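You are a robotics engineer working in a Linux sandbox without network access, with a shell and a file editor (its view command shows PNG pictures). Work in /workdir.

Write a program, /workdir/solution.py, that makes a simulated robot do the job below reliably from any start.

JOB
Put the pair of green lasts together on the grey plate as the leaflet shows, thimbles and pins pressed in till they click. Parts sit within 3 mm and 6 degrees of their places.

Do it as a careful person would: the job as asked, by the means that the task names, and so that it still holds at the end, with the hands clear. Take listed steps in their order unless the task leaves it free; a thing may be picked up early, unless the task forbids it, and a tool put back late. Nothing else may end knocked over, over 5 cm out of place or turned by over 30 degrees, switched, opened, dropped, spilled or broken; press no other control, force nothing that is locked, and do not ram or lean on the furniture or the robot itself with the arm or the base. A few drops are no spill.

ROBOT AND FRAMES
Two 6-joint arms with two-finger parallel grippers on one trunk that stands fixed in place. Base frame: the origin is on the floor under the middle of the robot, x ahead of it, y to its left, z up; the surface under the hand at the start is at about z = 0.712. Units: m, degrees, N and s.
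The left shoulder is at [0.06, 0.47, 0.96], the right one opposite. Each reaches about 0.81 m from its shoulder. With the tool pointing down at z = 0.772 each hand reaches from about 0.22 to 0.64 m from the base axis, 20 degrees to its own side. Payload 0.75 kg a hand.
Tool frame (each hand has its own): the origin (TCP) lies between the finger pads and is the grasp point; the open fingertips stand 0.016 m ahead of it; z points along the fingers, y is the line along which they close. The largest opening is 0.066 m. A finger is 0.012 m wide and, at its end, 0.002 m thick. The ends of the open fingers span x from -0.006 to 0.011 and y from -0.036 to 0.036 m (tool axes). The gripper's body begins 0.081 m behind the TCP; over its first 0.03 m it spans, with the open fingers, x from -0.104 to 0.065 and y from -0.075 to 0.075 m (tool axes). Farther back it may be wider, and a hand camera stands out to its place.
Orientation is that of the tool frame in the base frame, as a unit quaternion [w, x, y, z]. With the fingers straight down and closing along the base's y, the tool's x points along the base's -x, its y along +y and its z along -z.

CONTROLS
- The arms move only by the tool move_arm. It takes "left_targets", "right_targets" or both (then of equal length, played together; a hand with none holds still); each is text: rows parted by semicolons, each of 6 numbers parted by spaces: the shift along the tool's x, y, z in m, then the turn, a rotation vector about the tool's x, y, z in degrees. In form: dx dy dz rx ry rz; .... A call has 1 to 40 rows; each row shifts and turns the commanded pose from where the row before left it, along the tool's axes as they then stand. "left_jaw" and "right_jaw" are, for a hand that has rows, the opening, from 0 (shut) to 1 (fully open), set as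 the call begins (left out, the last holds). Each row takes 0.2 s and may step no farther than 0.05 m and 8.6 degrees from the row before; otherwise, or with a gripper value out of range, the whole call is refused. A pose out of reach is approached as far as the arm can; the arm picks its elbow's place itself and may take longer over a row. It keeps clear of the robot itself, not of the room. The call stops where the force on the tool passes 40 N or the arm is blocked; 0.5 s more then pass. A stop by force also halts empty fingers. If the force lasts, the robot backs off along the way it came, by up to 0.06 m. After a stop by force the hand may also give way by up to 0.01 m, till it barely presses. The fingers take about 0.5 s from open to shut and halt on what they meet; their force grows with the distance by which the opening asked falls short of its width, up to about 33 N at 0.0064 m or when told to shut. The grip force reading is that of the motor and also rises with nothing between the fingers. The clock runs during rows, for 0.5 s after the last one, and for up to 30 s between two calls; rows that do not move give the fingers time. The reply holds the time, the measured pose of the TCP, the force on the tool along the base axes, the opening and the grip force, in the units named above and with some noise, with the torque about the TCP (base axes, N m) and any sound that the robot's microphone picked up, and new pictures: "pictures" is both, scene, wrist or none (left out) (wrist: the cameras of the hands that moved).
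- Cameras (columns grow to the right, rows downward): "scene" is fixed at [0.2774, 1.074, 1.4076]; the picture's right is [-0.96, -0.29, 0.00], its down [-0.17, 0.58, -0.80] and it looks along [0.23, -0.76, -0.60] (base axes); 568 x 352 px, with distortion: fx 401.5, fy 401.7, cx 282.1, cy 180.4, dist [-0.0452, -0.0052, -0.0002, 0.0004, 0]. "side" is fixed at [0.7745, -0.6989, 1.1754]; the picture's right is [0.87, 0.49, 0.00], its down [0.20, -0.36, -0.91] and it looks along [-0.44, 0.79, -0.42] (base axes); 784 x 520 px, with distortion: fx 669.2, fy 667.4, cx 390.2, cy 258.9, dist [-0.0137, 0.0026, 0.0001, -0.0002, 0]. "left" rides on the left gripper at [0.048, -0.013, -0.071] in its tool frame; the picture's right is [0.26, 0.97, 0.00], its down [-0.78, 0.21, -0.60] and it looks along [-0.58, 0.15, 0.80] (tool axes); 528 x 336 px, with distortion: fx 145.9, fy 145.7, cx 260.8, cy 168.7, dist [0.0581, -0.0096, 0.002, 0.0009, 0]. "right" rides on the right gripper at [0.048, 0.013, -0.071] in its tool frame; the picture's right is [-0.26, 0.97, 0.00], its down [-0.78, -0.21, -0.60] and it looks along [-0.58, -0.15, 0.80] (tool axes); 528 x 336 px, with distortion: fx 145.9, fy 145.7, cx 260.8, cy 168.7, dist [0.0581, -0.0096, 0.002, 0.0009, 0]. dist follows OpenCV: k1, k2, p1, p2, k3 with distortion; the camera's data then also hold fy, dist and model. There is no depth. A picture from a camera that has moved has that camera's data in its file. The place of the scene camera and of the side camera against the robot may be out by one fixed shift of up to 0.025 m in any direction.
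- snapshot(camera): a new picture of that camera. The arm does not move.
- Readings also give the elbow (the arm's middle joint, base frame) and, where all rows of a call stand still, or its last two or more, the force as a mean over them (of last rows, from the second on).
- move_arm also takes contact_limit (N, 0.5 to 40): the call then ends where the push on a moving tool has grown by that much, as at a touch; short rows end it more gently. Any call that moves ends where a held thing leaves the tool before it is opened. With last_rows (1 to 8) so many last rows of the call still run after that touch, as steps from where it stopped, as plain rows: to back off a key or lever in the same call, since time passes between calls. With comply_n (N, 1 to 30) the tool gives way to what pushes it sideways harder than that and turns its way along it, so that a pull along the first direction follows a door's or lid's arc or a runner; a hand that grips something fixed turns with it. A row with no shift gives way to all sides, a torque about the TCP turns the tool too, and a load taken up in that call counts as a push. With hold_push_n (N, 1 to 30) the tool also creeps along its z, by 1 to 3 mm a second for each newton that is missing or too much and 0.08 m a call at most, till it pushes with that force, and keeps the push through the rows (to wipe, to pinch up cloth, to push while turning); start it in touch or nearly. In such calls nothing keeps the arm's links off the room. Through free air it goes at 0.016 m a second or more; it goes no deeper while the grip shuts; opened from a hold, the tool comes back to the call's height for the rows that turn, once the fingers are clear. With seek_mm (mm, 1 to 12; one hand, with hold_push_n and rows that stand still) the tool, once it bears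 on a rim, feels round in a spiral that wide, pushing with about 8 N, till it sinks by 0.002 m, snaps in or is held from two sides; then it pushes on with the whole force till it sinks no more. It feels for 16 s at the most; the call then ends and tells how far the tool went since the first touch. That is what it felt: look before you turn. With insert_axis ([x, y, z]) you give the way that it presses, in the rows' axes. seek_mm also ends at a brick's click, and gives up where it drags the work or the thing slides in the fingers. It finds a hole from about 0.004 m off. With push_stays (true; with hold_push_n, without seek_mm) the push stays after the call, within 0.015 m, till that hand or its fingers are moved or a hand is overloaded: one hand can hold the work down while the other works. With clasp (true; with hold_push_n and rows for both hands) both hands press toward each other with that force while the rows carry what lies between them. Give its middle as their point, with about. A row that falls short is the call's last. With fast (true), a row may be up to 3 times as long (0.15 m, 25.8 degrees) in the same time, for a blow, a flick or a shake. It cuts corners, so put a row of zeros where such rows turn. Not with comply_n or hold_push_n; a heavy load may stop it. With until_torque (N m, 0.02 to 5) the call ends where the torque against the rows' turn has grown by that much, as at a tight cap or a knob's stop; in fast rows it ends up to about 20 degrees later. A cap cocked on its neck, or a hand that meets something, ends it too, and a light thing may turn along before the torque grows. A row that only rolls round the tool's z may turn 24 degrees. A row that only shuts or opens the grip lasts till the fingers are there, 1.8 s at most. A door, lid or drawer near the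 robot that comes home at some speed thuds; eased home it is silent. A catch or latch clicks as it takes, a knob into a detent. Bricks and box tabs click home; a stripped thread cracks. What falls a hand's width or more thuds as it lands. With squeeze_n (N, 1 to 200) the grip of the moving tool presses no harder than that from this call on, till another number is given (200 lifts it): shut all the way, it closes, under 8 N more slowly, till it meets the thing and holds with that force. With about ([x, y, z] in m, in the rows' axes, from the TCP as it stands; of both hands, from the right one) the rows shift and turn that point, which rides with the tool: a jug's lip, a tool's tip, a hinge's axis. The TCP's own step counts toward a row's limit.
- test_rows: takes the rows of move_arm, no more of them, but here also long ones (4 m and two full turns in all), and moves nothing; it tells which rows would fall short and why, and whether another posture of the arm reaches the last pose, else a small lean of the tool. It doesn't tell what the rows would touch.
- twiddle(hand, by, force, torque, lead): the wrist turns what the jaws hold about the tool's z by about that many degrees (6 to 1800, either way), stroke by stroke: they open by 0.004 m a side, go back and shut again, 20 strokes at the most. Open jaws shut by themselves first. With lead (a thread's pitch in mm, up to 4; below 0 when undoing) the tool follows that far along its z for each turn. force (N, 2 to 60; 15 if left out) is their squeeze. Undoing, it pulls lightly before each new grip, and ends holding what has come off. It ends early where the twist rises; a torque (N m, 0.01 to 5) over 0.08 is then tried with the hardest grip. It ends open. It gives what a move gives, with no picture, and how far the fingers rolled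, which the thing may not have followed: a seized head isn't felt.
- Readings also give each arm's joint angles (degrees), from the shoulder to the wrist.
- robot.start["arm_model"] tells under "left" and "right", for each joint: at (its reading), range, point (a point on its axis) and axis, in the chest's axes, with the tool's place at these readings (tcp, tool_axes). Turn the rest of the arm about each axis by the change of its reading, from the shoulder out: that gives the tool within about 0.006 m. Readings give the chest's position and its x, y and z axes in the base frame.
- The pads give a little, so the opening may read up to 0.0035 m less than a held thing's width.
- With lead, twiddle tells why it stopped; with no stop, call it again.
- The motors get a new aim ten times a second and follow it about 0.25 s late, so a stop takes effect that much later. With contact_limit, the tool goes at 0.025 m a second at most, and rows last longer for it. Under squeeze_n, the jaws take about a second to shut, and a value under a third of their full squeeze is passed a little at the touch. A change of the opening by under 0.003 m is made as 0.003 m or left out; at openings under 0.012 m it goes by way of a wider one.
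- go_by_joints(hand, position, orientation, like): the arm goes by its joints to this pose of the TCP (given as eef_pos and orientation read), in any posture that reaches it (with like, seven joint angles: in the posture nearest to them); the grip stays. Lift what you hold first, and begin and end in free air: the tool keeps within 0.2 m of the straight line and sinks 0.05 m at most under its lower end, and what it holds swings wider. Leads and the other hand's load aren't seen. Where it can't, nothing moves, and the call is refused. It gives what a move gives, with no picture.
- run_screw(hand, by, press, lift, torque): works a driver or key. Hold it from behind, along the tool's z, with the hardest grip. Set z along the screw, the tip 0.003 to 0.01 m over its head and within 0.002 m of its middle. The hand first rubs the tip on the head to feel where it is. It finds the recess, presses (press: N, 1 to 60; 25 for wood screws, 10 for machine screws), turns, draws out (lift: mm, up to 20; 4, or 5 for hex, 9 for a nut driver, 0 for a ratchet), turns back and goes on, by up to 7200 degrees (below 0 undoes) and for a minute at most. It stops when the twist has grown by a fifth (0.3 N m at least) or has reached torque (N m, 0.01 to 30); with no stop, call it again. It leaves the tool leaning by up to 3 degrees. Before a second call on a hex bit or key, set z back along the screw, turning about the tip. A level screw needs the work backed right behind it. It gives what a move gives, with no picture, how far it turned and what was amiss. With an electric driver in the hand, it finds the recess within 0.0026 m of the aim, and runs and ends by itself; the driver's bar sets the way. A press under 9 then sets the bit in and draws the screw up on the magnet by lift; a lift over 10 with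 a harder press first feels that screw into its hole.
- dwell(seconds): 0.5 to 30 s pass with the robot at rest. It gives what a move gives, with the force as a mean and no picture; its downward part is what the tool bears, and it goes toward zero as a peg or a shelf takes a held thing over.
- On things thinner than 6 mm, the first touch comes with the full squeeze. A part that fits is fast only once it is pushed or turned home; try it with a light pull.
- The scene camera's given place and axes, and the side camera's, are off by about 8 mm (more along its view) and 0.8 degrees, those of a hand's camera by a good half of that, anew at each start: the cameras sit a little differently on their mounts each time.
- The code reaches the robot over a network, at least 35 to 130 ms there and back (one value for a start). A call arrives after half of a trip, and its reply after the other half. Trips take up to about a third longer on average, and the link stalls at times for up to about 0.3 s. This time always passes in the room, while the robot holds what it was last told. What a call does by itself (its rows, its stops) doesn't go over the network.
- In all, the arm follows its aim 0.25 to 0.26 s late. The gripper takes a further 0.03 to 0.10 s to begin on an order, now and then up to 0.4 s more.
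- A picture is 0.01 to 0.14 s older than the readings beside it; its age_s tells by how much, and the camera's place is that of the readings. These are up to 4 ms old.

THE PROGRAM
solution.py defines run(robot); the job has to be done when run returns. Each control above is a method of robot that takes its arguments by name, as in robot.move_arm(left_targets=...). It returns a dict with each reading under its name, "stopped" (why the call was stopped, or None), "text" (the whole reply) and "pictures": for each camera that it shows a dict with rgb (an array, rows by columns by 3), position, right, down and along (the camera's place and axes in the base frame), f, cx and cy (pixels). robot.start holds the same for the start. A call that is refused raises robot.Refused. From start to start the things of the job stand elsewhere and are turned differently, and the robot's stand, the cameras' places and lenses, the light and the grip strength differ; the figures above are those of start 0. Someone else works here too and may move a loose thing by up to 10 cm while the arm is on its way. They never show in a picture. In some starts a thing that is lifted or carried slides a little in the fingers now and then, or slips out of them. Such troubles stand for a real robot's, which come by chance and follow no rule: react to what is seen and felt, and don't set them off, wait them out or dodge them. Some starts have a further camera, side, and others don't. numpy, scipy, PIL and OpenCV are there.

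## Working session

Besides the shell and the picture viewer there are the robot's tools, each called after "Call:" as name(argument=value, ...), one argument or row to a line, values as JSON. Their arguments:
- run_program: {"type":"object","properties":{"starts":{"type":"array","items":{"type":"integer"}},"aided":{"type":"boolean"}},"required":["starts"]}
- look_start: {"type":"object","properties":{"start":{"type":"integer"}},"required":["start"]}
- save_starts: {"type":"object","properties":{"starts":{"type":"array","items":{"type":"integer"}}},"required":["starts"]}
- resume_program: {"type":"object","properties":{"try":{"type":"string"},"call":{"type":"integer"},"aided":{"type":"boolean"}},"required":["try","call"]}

Start 0 reads:
time: 0.0
left_eef_pos: [0.3213, 0.1494, 1.0382]
left_orientation: [-0.004, 0.001, 1.0, 0.004]
left_ft_force: [1.1, 0.3, -0.2]
left_wrist_torque: [0.03, 0.01, 0.02]
left_opening: 0.0659
left_grip_force: 0.1
left_joint angles: [50.8, 11.0, 0.0, 79.9, 0.1, 89.7, 50.7]
left_elbow: [0.1331, 0.3801, 1.243]
right_eef_pos: [0.3312, -0.1259, 0.9867]
right_orientation: [-0.004, 0.0, 1.0, -0.005]
right_ft_force: [-0.5, 0.6, 0.1]
right_wrist_torque: [0.01, -0.01, -0.04]
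right_opening: 0.0659
right_grip_force: 0.2
right_joint angles: [51.8, 16.8, 0.0, 81.5, 0.0, 82.4, 51.7]
right_elbow: [0.1489, -0.3571, 1.23]
chest position: [-0.0001, 0.0001, 0.9601]
chest axes: [[1.0, -0.0004, 0.0], [0.0004, 1.0, 0.0], [0.0, 0.0, 1.0]]
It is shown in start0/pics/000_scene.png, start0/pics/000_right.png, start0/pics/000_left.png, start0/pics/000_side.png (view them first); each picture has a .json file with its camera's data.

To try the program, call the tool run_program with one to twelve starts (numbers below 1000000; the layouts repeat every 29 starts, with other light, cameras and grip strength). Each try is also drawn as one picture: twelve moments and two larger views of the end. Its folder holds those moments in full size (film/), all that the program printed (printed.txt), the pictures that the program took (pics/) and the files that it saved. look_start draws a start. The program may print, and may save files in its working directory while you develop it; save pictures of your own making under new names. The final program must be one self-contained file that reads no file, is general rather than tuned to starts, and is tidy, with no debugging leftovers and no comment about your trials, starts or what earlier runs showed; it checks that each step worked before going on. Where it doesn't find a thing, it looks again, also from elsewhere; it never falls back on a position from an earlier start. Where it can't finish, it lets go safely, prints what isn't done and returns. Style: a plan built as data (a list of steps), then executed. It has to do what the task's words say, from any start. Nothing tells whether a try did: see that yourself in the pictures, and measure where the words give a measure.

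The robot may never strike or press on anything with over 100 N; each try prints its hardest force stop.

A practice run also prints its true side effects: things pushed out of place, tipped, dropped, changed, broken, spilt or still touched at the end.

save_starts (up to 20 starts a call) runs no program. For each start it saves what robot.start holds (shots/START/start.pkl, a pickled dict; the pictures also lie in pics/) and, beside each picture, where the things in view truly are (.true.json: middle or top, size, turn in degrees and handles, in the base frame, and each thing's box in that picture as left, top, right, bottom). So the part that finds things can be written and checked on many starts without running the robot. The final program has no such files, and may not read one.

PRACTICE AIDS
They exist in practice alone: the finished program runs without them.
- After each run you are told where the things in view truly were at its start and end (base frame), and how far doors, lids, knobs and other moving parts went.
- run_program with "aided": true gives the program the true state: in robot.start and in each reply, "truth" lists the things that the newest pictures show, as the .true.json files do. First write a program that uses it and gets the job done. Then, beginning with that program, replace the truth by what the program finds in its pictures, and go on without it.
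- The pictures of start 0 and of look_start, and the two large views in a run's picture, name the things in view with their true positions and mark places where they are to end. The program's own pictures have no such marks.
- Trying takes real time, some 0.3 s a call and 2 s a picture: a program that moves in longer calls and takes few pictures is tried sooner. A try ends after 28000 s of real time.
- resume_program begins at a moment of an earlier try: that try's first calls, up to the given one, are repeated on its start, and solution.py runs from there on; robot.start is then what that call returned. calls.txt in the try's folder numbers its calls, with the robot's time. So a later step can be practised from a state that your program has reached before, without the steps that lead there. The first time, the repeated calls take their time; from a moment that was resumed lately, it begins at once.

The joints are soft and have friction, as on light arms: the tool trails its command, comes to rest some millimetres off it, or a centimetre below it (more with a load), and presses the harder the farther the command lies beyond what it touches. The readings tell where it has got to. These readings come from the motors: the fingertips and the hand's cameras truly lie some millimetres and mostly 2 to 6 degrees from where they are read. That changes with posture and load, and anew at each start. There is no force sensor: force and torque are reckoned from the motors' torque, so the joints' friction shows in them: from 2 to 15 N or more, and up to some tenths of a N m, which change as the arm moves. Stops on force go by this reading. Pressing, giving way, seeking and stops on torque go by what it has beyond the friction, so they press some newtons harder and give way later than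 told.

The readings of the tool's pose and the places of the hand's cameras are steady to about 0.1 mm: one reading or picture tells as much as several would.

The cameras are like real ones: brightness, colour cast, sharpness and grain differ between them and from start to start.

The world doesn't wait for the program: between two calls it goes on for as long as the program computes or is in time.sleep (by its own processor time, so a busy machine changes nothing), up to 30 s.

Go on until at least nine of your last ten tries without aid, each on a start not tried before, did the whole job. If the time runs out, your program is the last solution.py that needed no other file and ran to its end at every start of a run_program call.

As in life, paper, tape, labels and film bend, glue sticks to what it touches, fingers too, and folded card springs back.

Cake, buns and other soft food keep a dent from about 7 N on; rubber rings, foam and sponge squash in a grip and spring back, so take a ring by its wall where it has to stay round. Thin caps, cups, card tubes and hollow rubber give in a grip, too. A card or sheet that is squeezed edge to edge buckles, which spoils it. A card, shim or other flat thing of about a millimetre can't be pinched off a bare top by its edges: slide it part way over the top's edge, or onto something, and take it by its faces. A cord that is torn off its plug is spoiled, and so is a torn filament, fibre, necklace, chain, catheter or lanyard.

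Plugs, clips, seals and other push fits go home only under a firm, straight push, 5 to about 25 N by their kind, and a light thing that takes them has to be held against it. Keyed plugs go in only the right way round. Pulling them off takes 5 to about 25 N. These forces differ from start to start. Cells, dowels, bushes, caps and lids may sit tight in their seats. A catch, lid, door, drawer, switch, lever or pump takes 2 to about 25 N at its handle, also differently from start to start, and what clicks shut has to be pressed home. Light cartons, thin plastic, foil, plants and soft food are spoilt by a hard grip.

```bash
cd /workdir; ls -laR . | head -60; for f in start0/pics/*.json; do echo $f; cat $f; echo; done; nproc; free -g; python3 -V; python3 -c "import cv2, scipy, numpy; print(cv2.__version__, scipy.__version__, numpy.__version__)"; pip list 2>/dev/null
```

```text
.:
total 16
drwxr-xr-x  4 agent agent 4096 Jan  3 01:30 .
drwxr-xr-x 22 root  root  4096 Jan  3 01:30 ..
drwxr-xr-x  2 agent agent 4096 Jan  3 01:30 pics
drwxr-xr-x  3 agent agent 4096 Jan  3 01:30 start0

./pics:
total 8
drwxr-xr-x 2 agent agent 4096 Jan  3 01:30 .
drwxr-xr-x 4 agent agent 4096 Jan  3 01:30 ..

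./start0:
total 12
drwxr-xr-x 3 agent agent 4096 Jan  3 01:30 .
drwxr-xr-x 4 agent agent 4096 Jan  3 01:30 ..
drwxr-xr-x 2 agent agent 4096 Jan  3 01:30 pics

./start0/pics:
total 1548
drwxr-xr-x 2 agent agent   4096 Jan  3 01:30 .
drwxr-xr-x 3 agent agent   4096 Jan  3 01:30 ..
-rw-r--r-- 1 agent agent    275 Jan  1  1970 000_left.json
-rw-r--r-- 1 agent agent 326605 Jan  1  1970 000_left.png
-rw-r--r-- 1 agent agent    277 Jan  1  1970 000_right.json
-rw-r--r-- 1 agent agent 250583 Jan  1  1970 000_right.png
-rw-r--r-- 1 agent agent    278 Jan  1  1970 000_scene.json
-rw-r--r-- 1 agent agent 355384 Jan  1  1970 000_scene.png
-rw-r--r-- 1 agent agent    277 Jan  1  1970 000_side.json
-rw-r--r-- 1 agent agent 620580 Jan  1  1970 000_side.png
start0/pics/000_left.json
{"position": [0.2747, 0.1372, 1.1103], "right": [-0.2554, 0.9668, 0.0091], "down": [0.7803, 0.2006, 0.5923], "along": [0.5709, 0.1584, -0.8056], "f": 145.9, "cx": 260.8, "cy": 168.7, "fy": 145.7, "dist": [0.0581, -0.0096, 0.002, 0.0009, 0], "model": "radial", "age_s": 0.028}
start0/pics/000_right.json
{"position": [0.2834, -0.113, 1.0571], "right": [0.2558, 0.9666, -0.0125], "down": [0.7799, -0.1987, 0.5935], "along": [0.5713, -0.1615, -0.8047], "f": 145.9, "cx": 260.8, "cy": 168.7, "fy": 145.7, "dist": [0.0581, -0.0096, 0.002, 0.0009, 0], "model": "radial", "age_s": 0.042}
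start0/pics/000_scene.json
{"position": [0.2774, 1.074, 1.4076], "right": [-0.9576, -0.2882, 0.0], "down": [-0.1735, 0.5765, -0.7984], "along": [0.2301, -0.7645, -0.6021], "f": 401.5, "cx": 282.1, "cy": 180.4, "fy": 401.7, "dist": [-0.0452, -0.0052, -0.0002, 0.0004, 0], "model": "radial", "age_s": 0.066}
start0/pics/000_side.json
{"position": [0.7745, -0.6989, 1.1754], "right": [0.8729, 0.4879, 0.0], "down": [0.2031, -0.3632, -0.9093], "along": [-0.4437, 0.7937, -0.4161], "f": 669.2, "cx": 390.2, "cy": 258.9, "fy": 667.4, "dist": [-0.0137, 0.0026, 0.0001, -0.0002, 0], "model": "radial", "age_s": 0.075}
2
               total        used        free      shared  buff/cache   available
Mem:               3           0           3           0           0           3
Swap:              0           0           0
Python 3.13.15
4.12.0 1.16.1 2.3.5
```

View /workdir/start0/pics/000_scene.png

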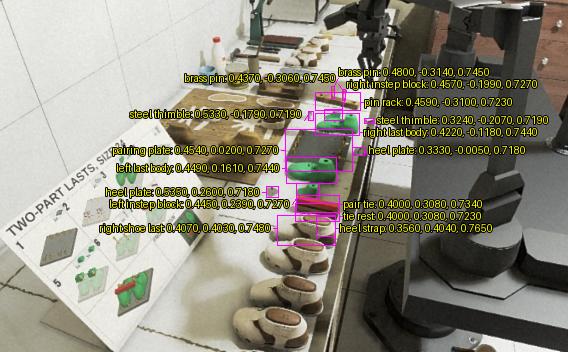

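View /workdir/start0/pics/000_side.png

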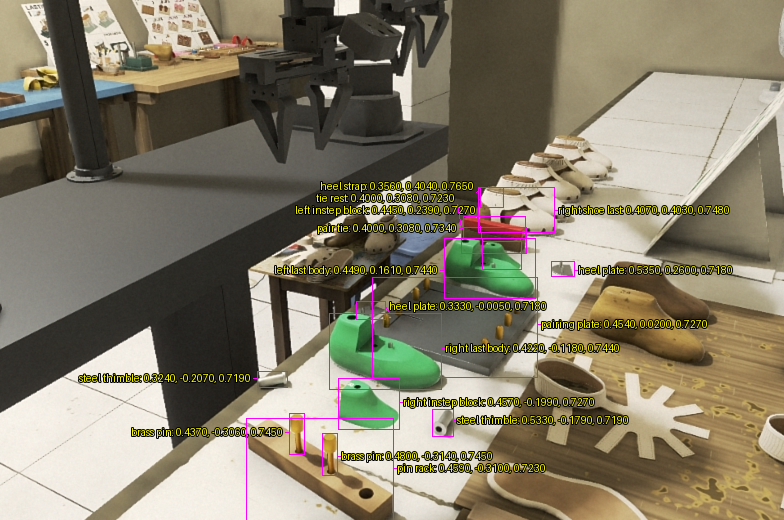

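View /workdir/start0/pics/000_left.png

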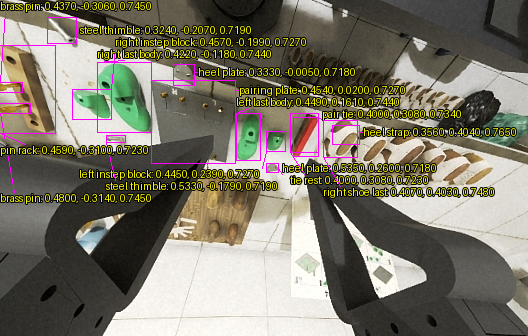

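View /workdir/start0/pics/000_right.png

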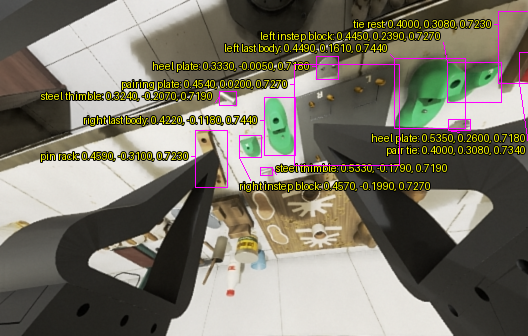

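Call:
save_starts(
  starts=[0,1,2,3,4,5,6,7,8,9,10,11,12,13,14],
)

```text
shots/0: start.pkl, pics/000_scene.true.json, pics/000_right.true.json, pics/000_left.true.json, pics/000_side.true.json
shots/1: start.pkl, pics/000_scene.true.json, pics/000_right.true.json, pics/000_left.true.json, pics/000_side.true.json
shots/2: start.pkl, pics/000_scene.true.json, pics/000_right.true.json, pics/000_left.true.json, pics/000_side.true.json
shots/3: start.pkl, pics/000_scene.true.json, pics/000_right.true.json, pics/000_left.true.json, pics/000_side.true.json
shots/4: start.pkl, pics/000_scene.true.json, pics/000_right.true.json, pics/000_left.true.json, pics/000_side.true.json
shots/5: start.pkl, pics/000_scene.true.json, pics/000_right.true.json, pics/000_left.true.json, pics/000_side.true.json
shots/6: start.pkl, pics/000_scene.true.json, pics/000_right.true.json, pics/000_left.true.json, pics/000_side.true.json
shots/7: start.pkl, pics/000_scene.true.json, pics/000_right.true.json, pics/000_left.true.json, pics/000_side.true.json
shots/8: start.pkl, pics/000_scene.true.json, pics/000_right.true.json, pics/000_left.true.json, pics/000_side.true.json
shots/9: start.pkl, pics/000_scene.true.json, pics/000_right.true.json, pics/000_left.true.json, pics/000_side.true.json
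shots/10: start.pkl, pics/000_scene.true.json, pics/000_right.true.json, pics/000_left.true.json, pics/000_side.true.json
shots/11: start.pkl, pics/000_scene.true.json, pics/000_right.true.json, pics/000_left.true.json, pics/000_side.true.json
shots/12: start.pkl, pics/000_scene.true.json, pics/000_right.true.json, pics/000_left.true.json, pics/000_side.true.json
shots/13: start.pkl, pics/000_scene.true.json, pics/000_right.true.json, pics/000_left.true.json, pics/000_side.true.json
shots/14: start.pkl, pics/000_scene.true.json, pics/000_right.true.json, pics/000_left.true.json, pics/000_side.true.json
```

Call:
save_starts(
  starts=[15,16,17,18,19,20,21,22,23,24,25,26,27,28],
)

```text
shots/15: start.pkl, pics/000_scene.true.json, pics/000_right.true.json, pics/000_left.true.json, pics/000_side.true.json
shots/16: start.pkl, pics/000_scene.true.json, pics/000_right.true.json, pics/000_left.true.json, pics/000_side.true.json
shots/17: start.pkl, pics/000_scene.true.json, pics/000_right.true.json, pics/000_left.true.json, pics/000_side.true.json
shots/18: start.pkl, pics/000_scene.true.json, pics/000_right.true.json, pics/000_left.true.json, pics/000_side.true.json
shots/19: start.pkl, pics/000_scene.true.json, pics/000_right.true.json, pics/000_left.true.json, pics/000_side.true.json
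shots/20: start.pkl, pics/000_scene.true.json, pics/000_right.true.json, pics/000_left.true.json, pics/000_side.true.json
shots/21: start.pkl, pics/000_scene.true.json, pics/000_right.true.json, pics/000_left.true.json, pics/000_side.true.json
shots/22: start.pkl, pics/000_scene.true.json, pics/000_right.true.json, pics/000_left.true.json, pics/000_side.true.json
shots/23: start.pkl, pics/000_scene.true.json, pics/000_right.true.json, pics/000_left.true.json, pics/000_side.true.json
shots/24: start.pkl, pics/000_scene.true.json, pics/000_right.true.json, pics/000_left.true.json, pics/000_side.true.json
shots/25: start.pkl, pics/000_scene.true.json, pics/000_right.true.json, pics/000_left.true.json, pics/000_side.true.json
shots/26: start.pkl, pics/000_scene.true.json, pics/000_right.true.json, pics/000_left.true.json, pics/000_side.true.json
shots/27: start.pkl, pics/000_scene.true.json, pics/000_right.true.json, pics/000_left.true.json, pics/000_side.true.json
shots/28: start.pkl, pics/000_scene.true.json, pics/000_right.true.json, pics/000_left.true.json, pics/000_side.true.json
```

```bash
cd /workdir; ls shots/0 shots/0/pics; cat shots/0/pics/000_side.true.json; echo; python3 -c "
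import pickle
d=pickle.load(open('shots/0/start.pkl','rb'))
for k,v in d.items():
    if k=='pictures':
        for c,p in v.items(): print(c,{a:(b if a!='rgb' else b.shape) for a,b in p.items()})
    else: print(k,repr(v))
"
```

```text
shots/0:
pics
start.pkl

shots/0/pics:
000_left.json
000_left.png
000_left.true.json
000_right.json
000_right.png
000_right.true.json
000_scene.json
000_scene.png
000_scene.true.json
000_side.json
000_side.png
000_side.true.json
{"time_s": 0.0, "things": [{"name": "heel plate", "centre": [0.535, 0.26, 0.718], "size": [0.032, 0.04, 0.013], "yaw": 24.0, "tilt": 0, "foot_top_z": [0.712, 0.725], "box": [551, 261, 574, 276]}, {"name": "left last body", "centre": [0.449, 0.161, 0.744], "size": [0.145, 0.06, 0.063], "yaw": 1.0, "tilt": 0, "foot_top_z": [0.712, 0.775], "box": [444, 238, 535, 298]}, {"name": "left instep block", "centre": [0.445, 0.239, 0.727], "size": [0.062, 0.047, 0.031], "yaw": 3.0, "tilt": 0, "foot_top_z": [0.712, 0.743], "box": [482, 241, 521, 269]}, {"name": "heel plate", "centre": [0.333, -0.005, 0.718], "size": [0.032, 0.04, 0.013], "yaw": -8.0, "tilt": 0, "foot_top_z": [0.712, 0.725], "box": [356, 301, 385, 319]}, {"name": "right last body", "centre": [0.422, -0.118, 0.744], "size": [0.145, 0.06, 0.063], "yaw": 1.0, "tilt": 0, "foot_top_z": [0.712, 0.775], "box": [329, 313, 441, 389]}, {"name": "right instep block", "centre": [0.457, -0.199, 0.727], "size": [0.062, 0.047, 0.031], "yaw": 1.0, "tilt": 0, "foot_top_z": [0.712, 0.743], "box": [338, 378, 399, 429]}, {"name": "pair tie", "centre": [0.4, 0.308, 0.734], "size": [0.108, 0.016, 0.036], "yaw": -2.0, "tilt": 0, "foot_top_z": [0.716, 0.752], "box": [463, 216, 525, 238]}, {"name": "steel thimble", "centre": [0.533, -0.179, 0.719], "size": [0.016, 0.016, 0.032], "yaw":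 14.0, "tilt": 86, "foot_top_z": [0.707, 0.73], "box": [432, 409, 453, 436]}, {"name": "brass pin", "centre": [0.437, -0.306, 0.745], "size": [0.013, 0.013, 0.059], "yaw": -101.0, "tilt": 0, "foot_top_z": [0.716, 0.775], "box": [289, 413, 304, 454]}, {"name": "steel thimble", "centre": [0.324, -0.207, 0.719], "size": [0.016, 0.016, 0.032], "yaw": 143.0, "tilt": 86, "foot_top_z": [0.707, 0.73], "box": [257, 371, 287, 387]}, {"name": "brass pin", "centre": [0.48, -0.314, 0.745], "size": [0.013, 0.013, 0.059], "yaw": -101.0, "tilt": 0, "foot_top_z": [0.716, 0.775], "box": [322, 433, 337, 475]}, {"name": "pairing plate", "centre": [0.454, 0.02, 0.727], "size": [0.18, 0.176, 0.03], "yaw": -90.0, "tilt": 0, "foot_top_z": [0.712, 0.742], "box": [372, 277, 537, 377]}, {"name": "pin rack", "centre": [0.459, -0.31, 0.723], "size": [0.03, 0.17, 0.022], "yaw": -101.0, "tilt": 0, "foot_top_z": [0.712, 0.734], "box": [246, 418, 393, 524]}, {"name": "tie rest", "centre": [0.4, 0.308, 0.723], "size": [0.11, 0.026, 0.022], "yaw": -2.0, "tilt": 0, "foot_top_z": [0.712, 0.734], "box": [461, 227, 526, 253]}, {"name": "heel strap", "centre": [0.356, 0.404, 0.765], "handles": [[0.372, 0.383, 0.766]], "moves": "turns", "axis": [0.0, 0.0, -1.0], "pivot": [0.377, 0.428, 0.759], "now": 0.0, "shut_open": [0.0, 150.0], "box": [480, 187, 503, 207]}, {"name": "right shoe last", "centre": [0.407, 0.403, 0.748], "size": [0.145, 0.06, 0.063], "yaw": -2.0, "tilt": 0, "foot_top_z": [0.717, 0.78], "box": [478, 187, 554, 232]}]}
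stopped None
text 'time: 0.0\nleft_eef_pos: [0.3213, 0.1494, 1.0382]\nleft_orientation: [-0.004, 0.001, 1.0, 0.004]\nleft_ft_force: [1.1, 0.3, -0.2]\nleft_wrist_torque: [0.03, 0.01, 0.02]\nleft_opening: 0.0659\nleft_grip_force: 0.1\nleft_joint angles: [50.8, 11.0, 0.0, 79.9, 0.1, 89.7, 50.7]\nleft_elbow: [0.1331, 0.3801, 1.243]\nright_eef_pos: [0.3312, -0.1259, 0.9867]\nright_orientation: [-0.004, 0.0, 1.0, -0.005]\nright_ft_force: [-0.5, 0.6, 0.1]\nright_wrist_torque: [0.01, -0.01, -0.04]\nright_opening: 0.0659\nright_grip_force: 0.2\nright_joint angles: [51.8, 16.8, 0.0, 81.5, 0.0, 82.4, 51.7]\nright_elbow: [0.1489, -0.3571, 1.23]\nchest position: [-0.0001, 0.0001, 0.9601]\nchest axes: [[1.0, -0.0004, 0.0], [0.0004, 1.0, 0.0], [0.0, 0.0, 1.0]]'
time 0.0
left_eef_pos [0.3213, 0.1494, 1.0382]
left_orientation [-0.004, 0.001, 1.0, 0.004]
left_ft_force [1.1, 0.3, -0.2]
left_wrist_torque [0.03, 0.01, 0.02]
left_opening 0.0659
left_grip_force 0.1
left_joint angles [50.8, 11.0, 0.0, 79.9, 0.1, 89.7, 50.7]
left_elbow [0.1331, 0.3801, 1.243]
right_eef_pos [0.3312, -0.1259, 0.9867]
right_orientation [-0.004, 0.0, 1.0, -0.005]
right_ft_force [-0.5, 0.6, 0.1]
right_wrist_torque [0.01, -0.01, -0.04]
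right_opening 0.0659
right_grip_force 0.2
right_joint angles [51.8, 16.8, 0.0, 81.5, 0.0, 82.4, 51.7]
right_elbow [0.1489, -0.3571, 1.23]
chest position [-0.0001, 0.0001, 0.9601]
chest axes [[1.0, -0.0004, 0.0], [0.0004, 1.0, 0.0], [0.0, 0.0, 1.0]]
scene {'position': array([0.2774, 1.074 , 1.4076]), 'right': array([-0.9576, -0.2882,  0.    ]), 'down': array([-0.1735,  0.5765, -0.7984]), 'along': array([ 0.2301, -0.7645, -0.6021]), 'f': 401.5, 'cx': 282.1, 'cy': 180.4, 'fy': 401.7, 'dist': array([-0.0452, -0.0052, -0.0002,  0.0004,  0.    ]), 'model': 'radial', 'age_s': 0.066, 'rgb': (352, 568, 3)}
right {'position': array([ 0.2834, -0.113 ,  1.0571]), 'right': array([ 0.2558,  0.9666, -0.0125]), 'down': array([ 0.7799, -0.1987,  0.5935]), 'along': array([ 0.5713, -0.1615, -0.8047]), 'f': 145.9, 'cx': 260.8, 'cy': 168.7, 'fy': 145.7, 'dist': array([ 0.0581, -0.0096,  0.002 ,  0.0009,  0.    ]), 'model': 'radial', 'age_s': 0.042, 'rgb': (336, 528, 3)}
left {'position': array([0.2747, 0.1372, 1.1103]), 'right': array([-0.2554,  0.9668,  0.0091]), 'down': array([0.7803, 0.2006, 0.5923]), 'along': array([ 0.5709,  0.1584, -0.8056]), 'f': 145.9, 'cx': 260.8, 'cy': 168.7, 'fy': 145.7, 'dist': array([ 0.0581, -0.0096,  0.002 ,  0.0009,  0.    ]), 'model': 'radial', 'age_s': 0.028, 'rgb': (336, 528, 3)}
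side {'position': array([ 0.7745, -0.6989,  1.1754]), 'right': array([0.8729, 0.4879, 0.    ]), 'down': array([ 0.2031, -0.3632, -0.9093]), 'along': array([-0.4437,  0.7937, -0.4161]), 'f': 669.2, 'cx': 390.2, 'cy': 258.9, 'fy': 667.4, 'dist': array([-0.0137,  0.0026,  0.0001, -0.0002,  0.    ]), 'model': 'radial', 'age_s': 0.075, 'rgb': (520, 784, 3)}
arm_model {'left': {'at': [50.77, 11.02, 0.0, 79.94, 0.09, 89.74, 50.69], 'range': [[-175.0, 175.0], [-104.0, 70.0], [0.0, 0.0], [2.0, 178.0], [-175.0, 175.0], [-105.0, 126.0], [-175.0, 175.0]], 'point': [[0.06, 0.47, -0.0481], [0.06, 0.47, 0.0], [0.06, 0.47, 0.0], [0.1332, 0.3803, 0.2831], [0.2597, 0.2254, 0.2797], [0.323, 0.148, 0.2781], [0.322, 0.1488, 0.1733]], 'axis': [[0.0, 0.0, -1.0], [0.7746, 0.6325, 0.0], [0.0, 0.0, 0.0], [0.7746, 0.6325, 0.0], [-0.6324, 0.7745, 0.0167], [0.7746, 0.6325, -0.0016], [0.0089, -0.0084, 0.9999]], 'slides': [False, False, False, False, False, False, False], 'tcp': [0.3213, 0.1496, 0.0783], 'tool_axes': [[-1.0, 0.0005, 0.0081], [0.0006, 1.0, 0.0084], [-0.0081, 0.0084, -0.9999]]}, 'right': {'at': [51.77, 16.84, 0.0, 81.5, 0.0, 82.41, 51.69], 'range': [[-175.0, 175.0], [-104.0, 70.0], [0.0, 0.0], [2.0, 178.0], [-175.0, 175.0], [-105.0, 126.0], [-175.0, 175.0]], 'point': [[0.06, -0.47, -0.048], [0.06, -0.47, 0.0], [0.06, -0.47, 0.0], [0.1491, -0.357, 0.2699], [0.2715, -0.2015, 0.2409], [0.3327, -0.1238, 0.2264], [0.3319, -0.1249, 0.1216]], 'axis': [[0.0, 0.0, 1.0], [-0.7855, 0.6188, 0.0], [0.0, 0.0, 0.0], [-0.7855, 0.6188, 0.0], [0.6123, 0.7772, -0.145], [-0.7855, 0.6188, 0.0], [-0.008, -0.0102, -0.9999]], 'slides': [False, False, False, False, False, False, False], 'tcp': [0.3312, -0.1258, 0.0267], 'tool_axes': [[-1.0, -0.0005, 0.0073], [-0.0006, 0.9999, -0.0102], [-0.0072, -0.0102, -0.9999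]]}}
```

```bash
cd /workdir; mkdir -p tmp; python3 -c "
import cv2
a=cv2.imread('shots/0/pics/000_scene.png')
cv2.imwrite('tmp/a.png',cv2.resize(a[110:352,0:240],None,fx=5,fy=5,interpolation=cv2.INTER_CUBIC))
a=cv2.imread('shots/0/pics/000_side.png')
cv2.imwrite('tmp/b.png',cv2.resize(a[180:520,230:610],None,fx=3.5,fy=3.5,interpolation=cv2.INTER_CUBIC))
"
```

```text
(no output)
```

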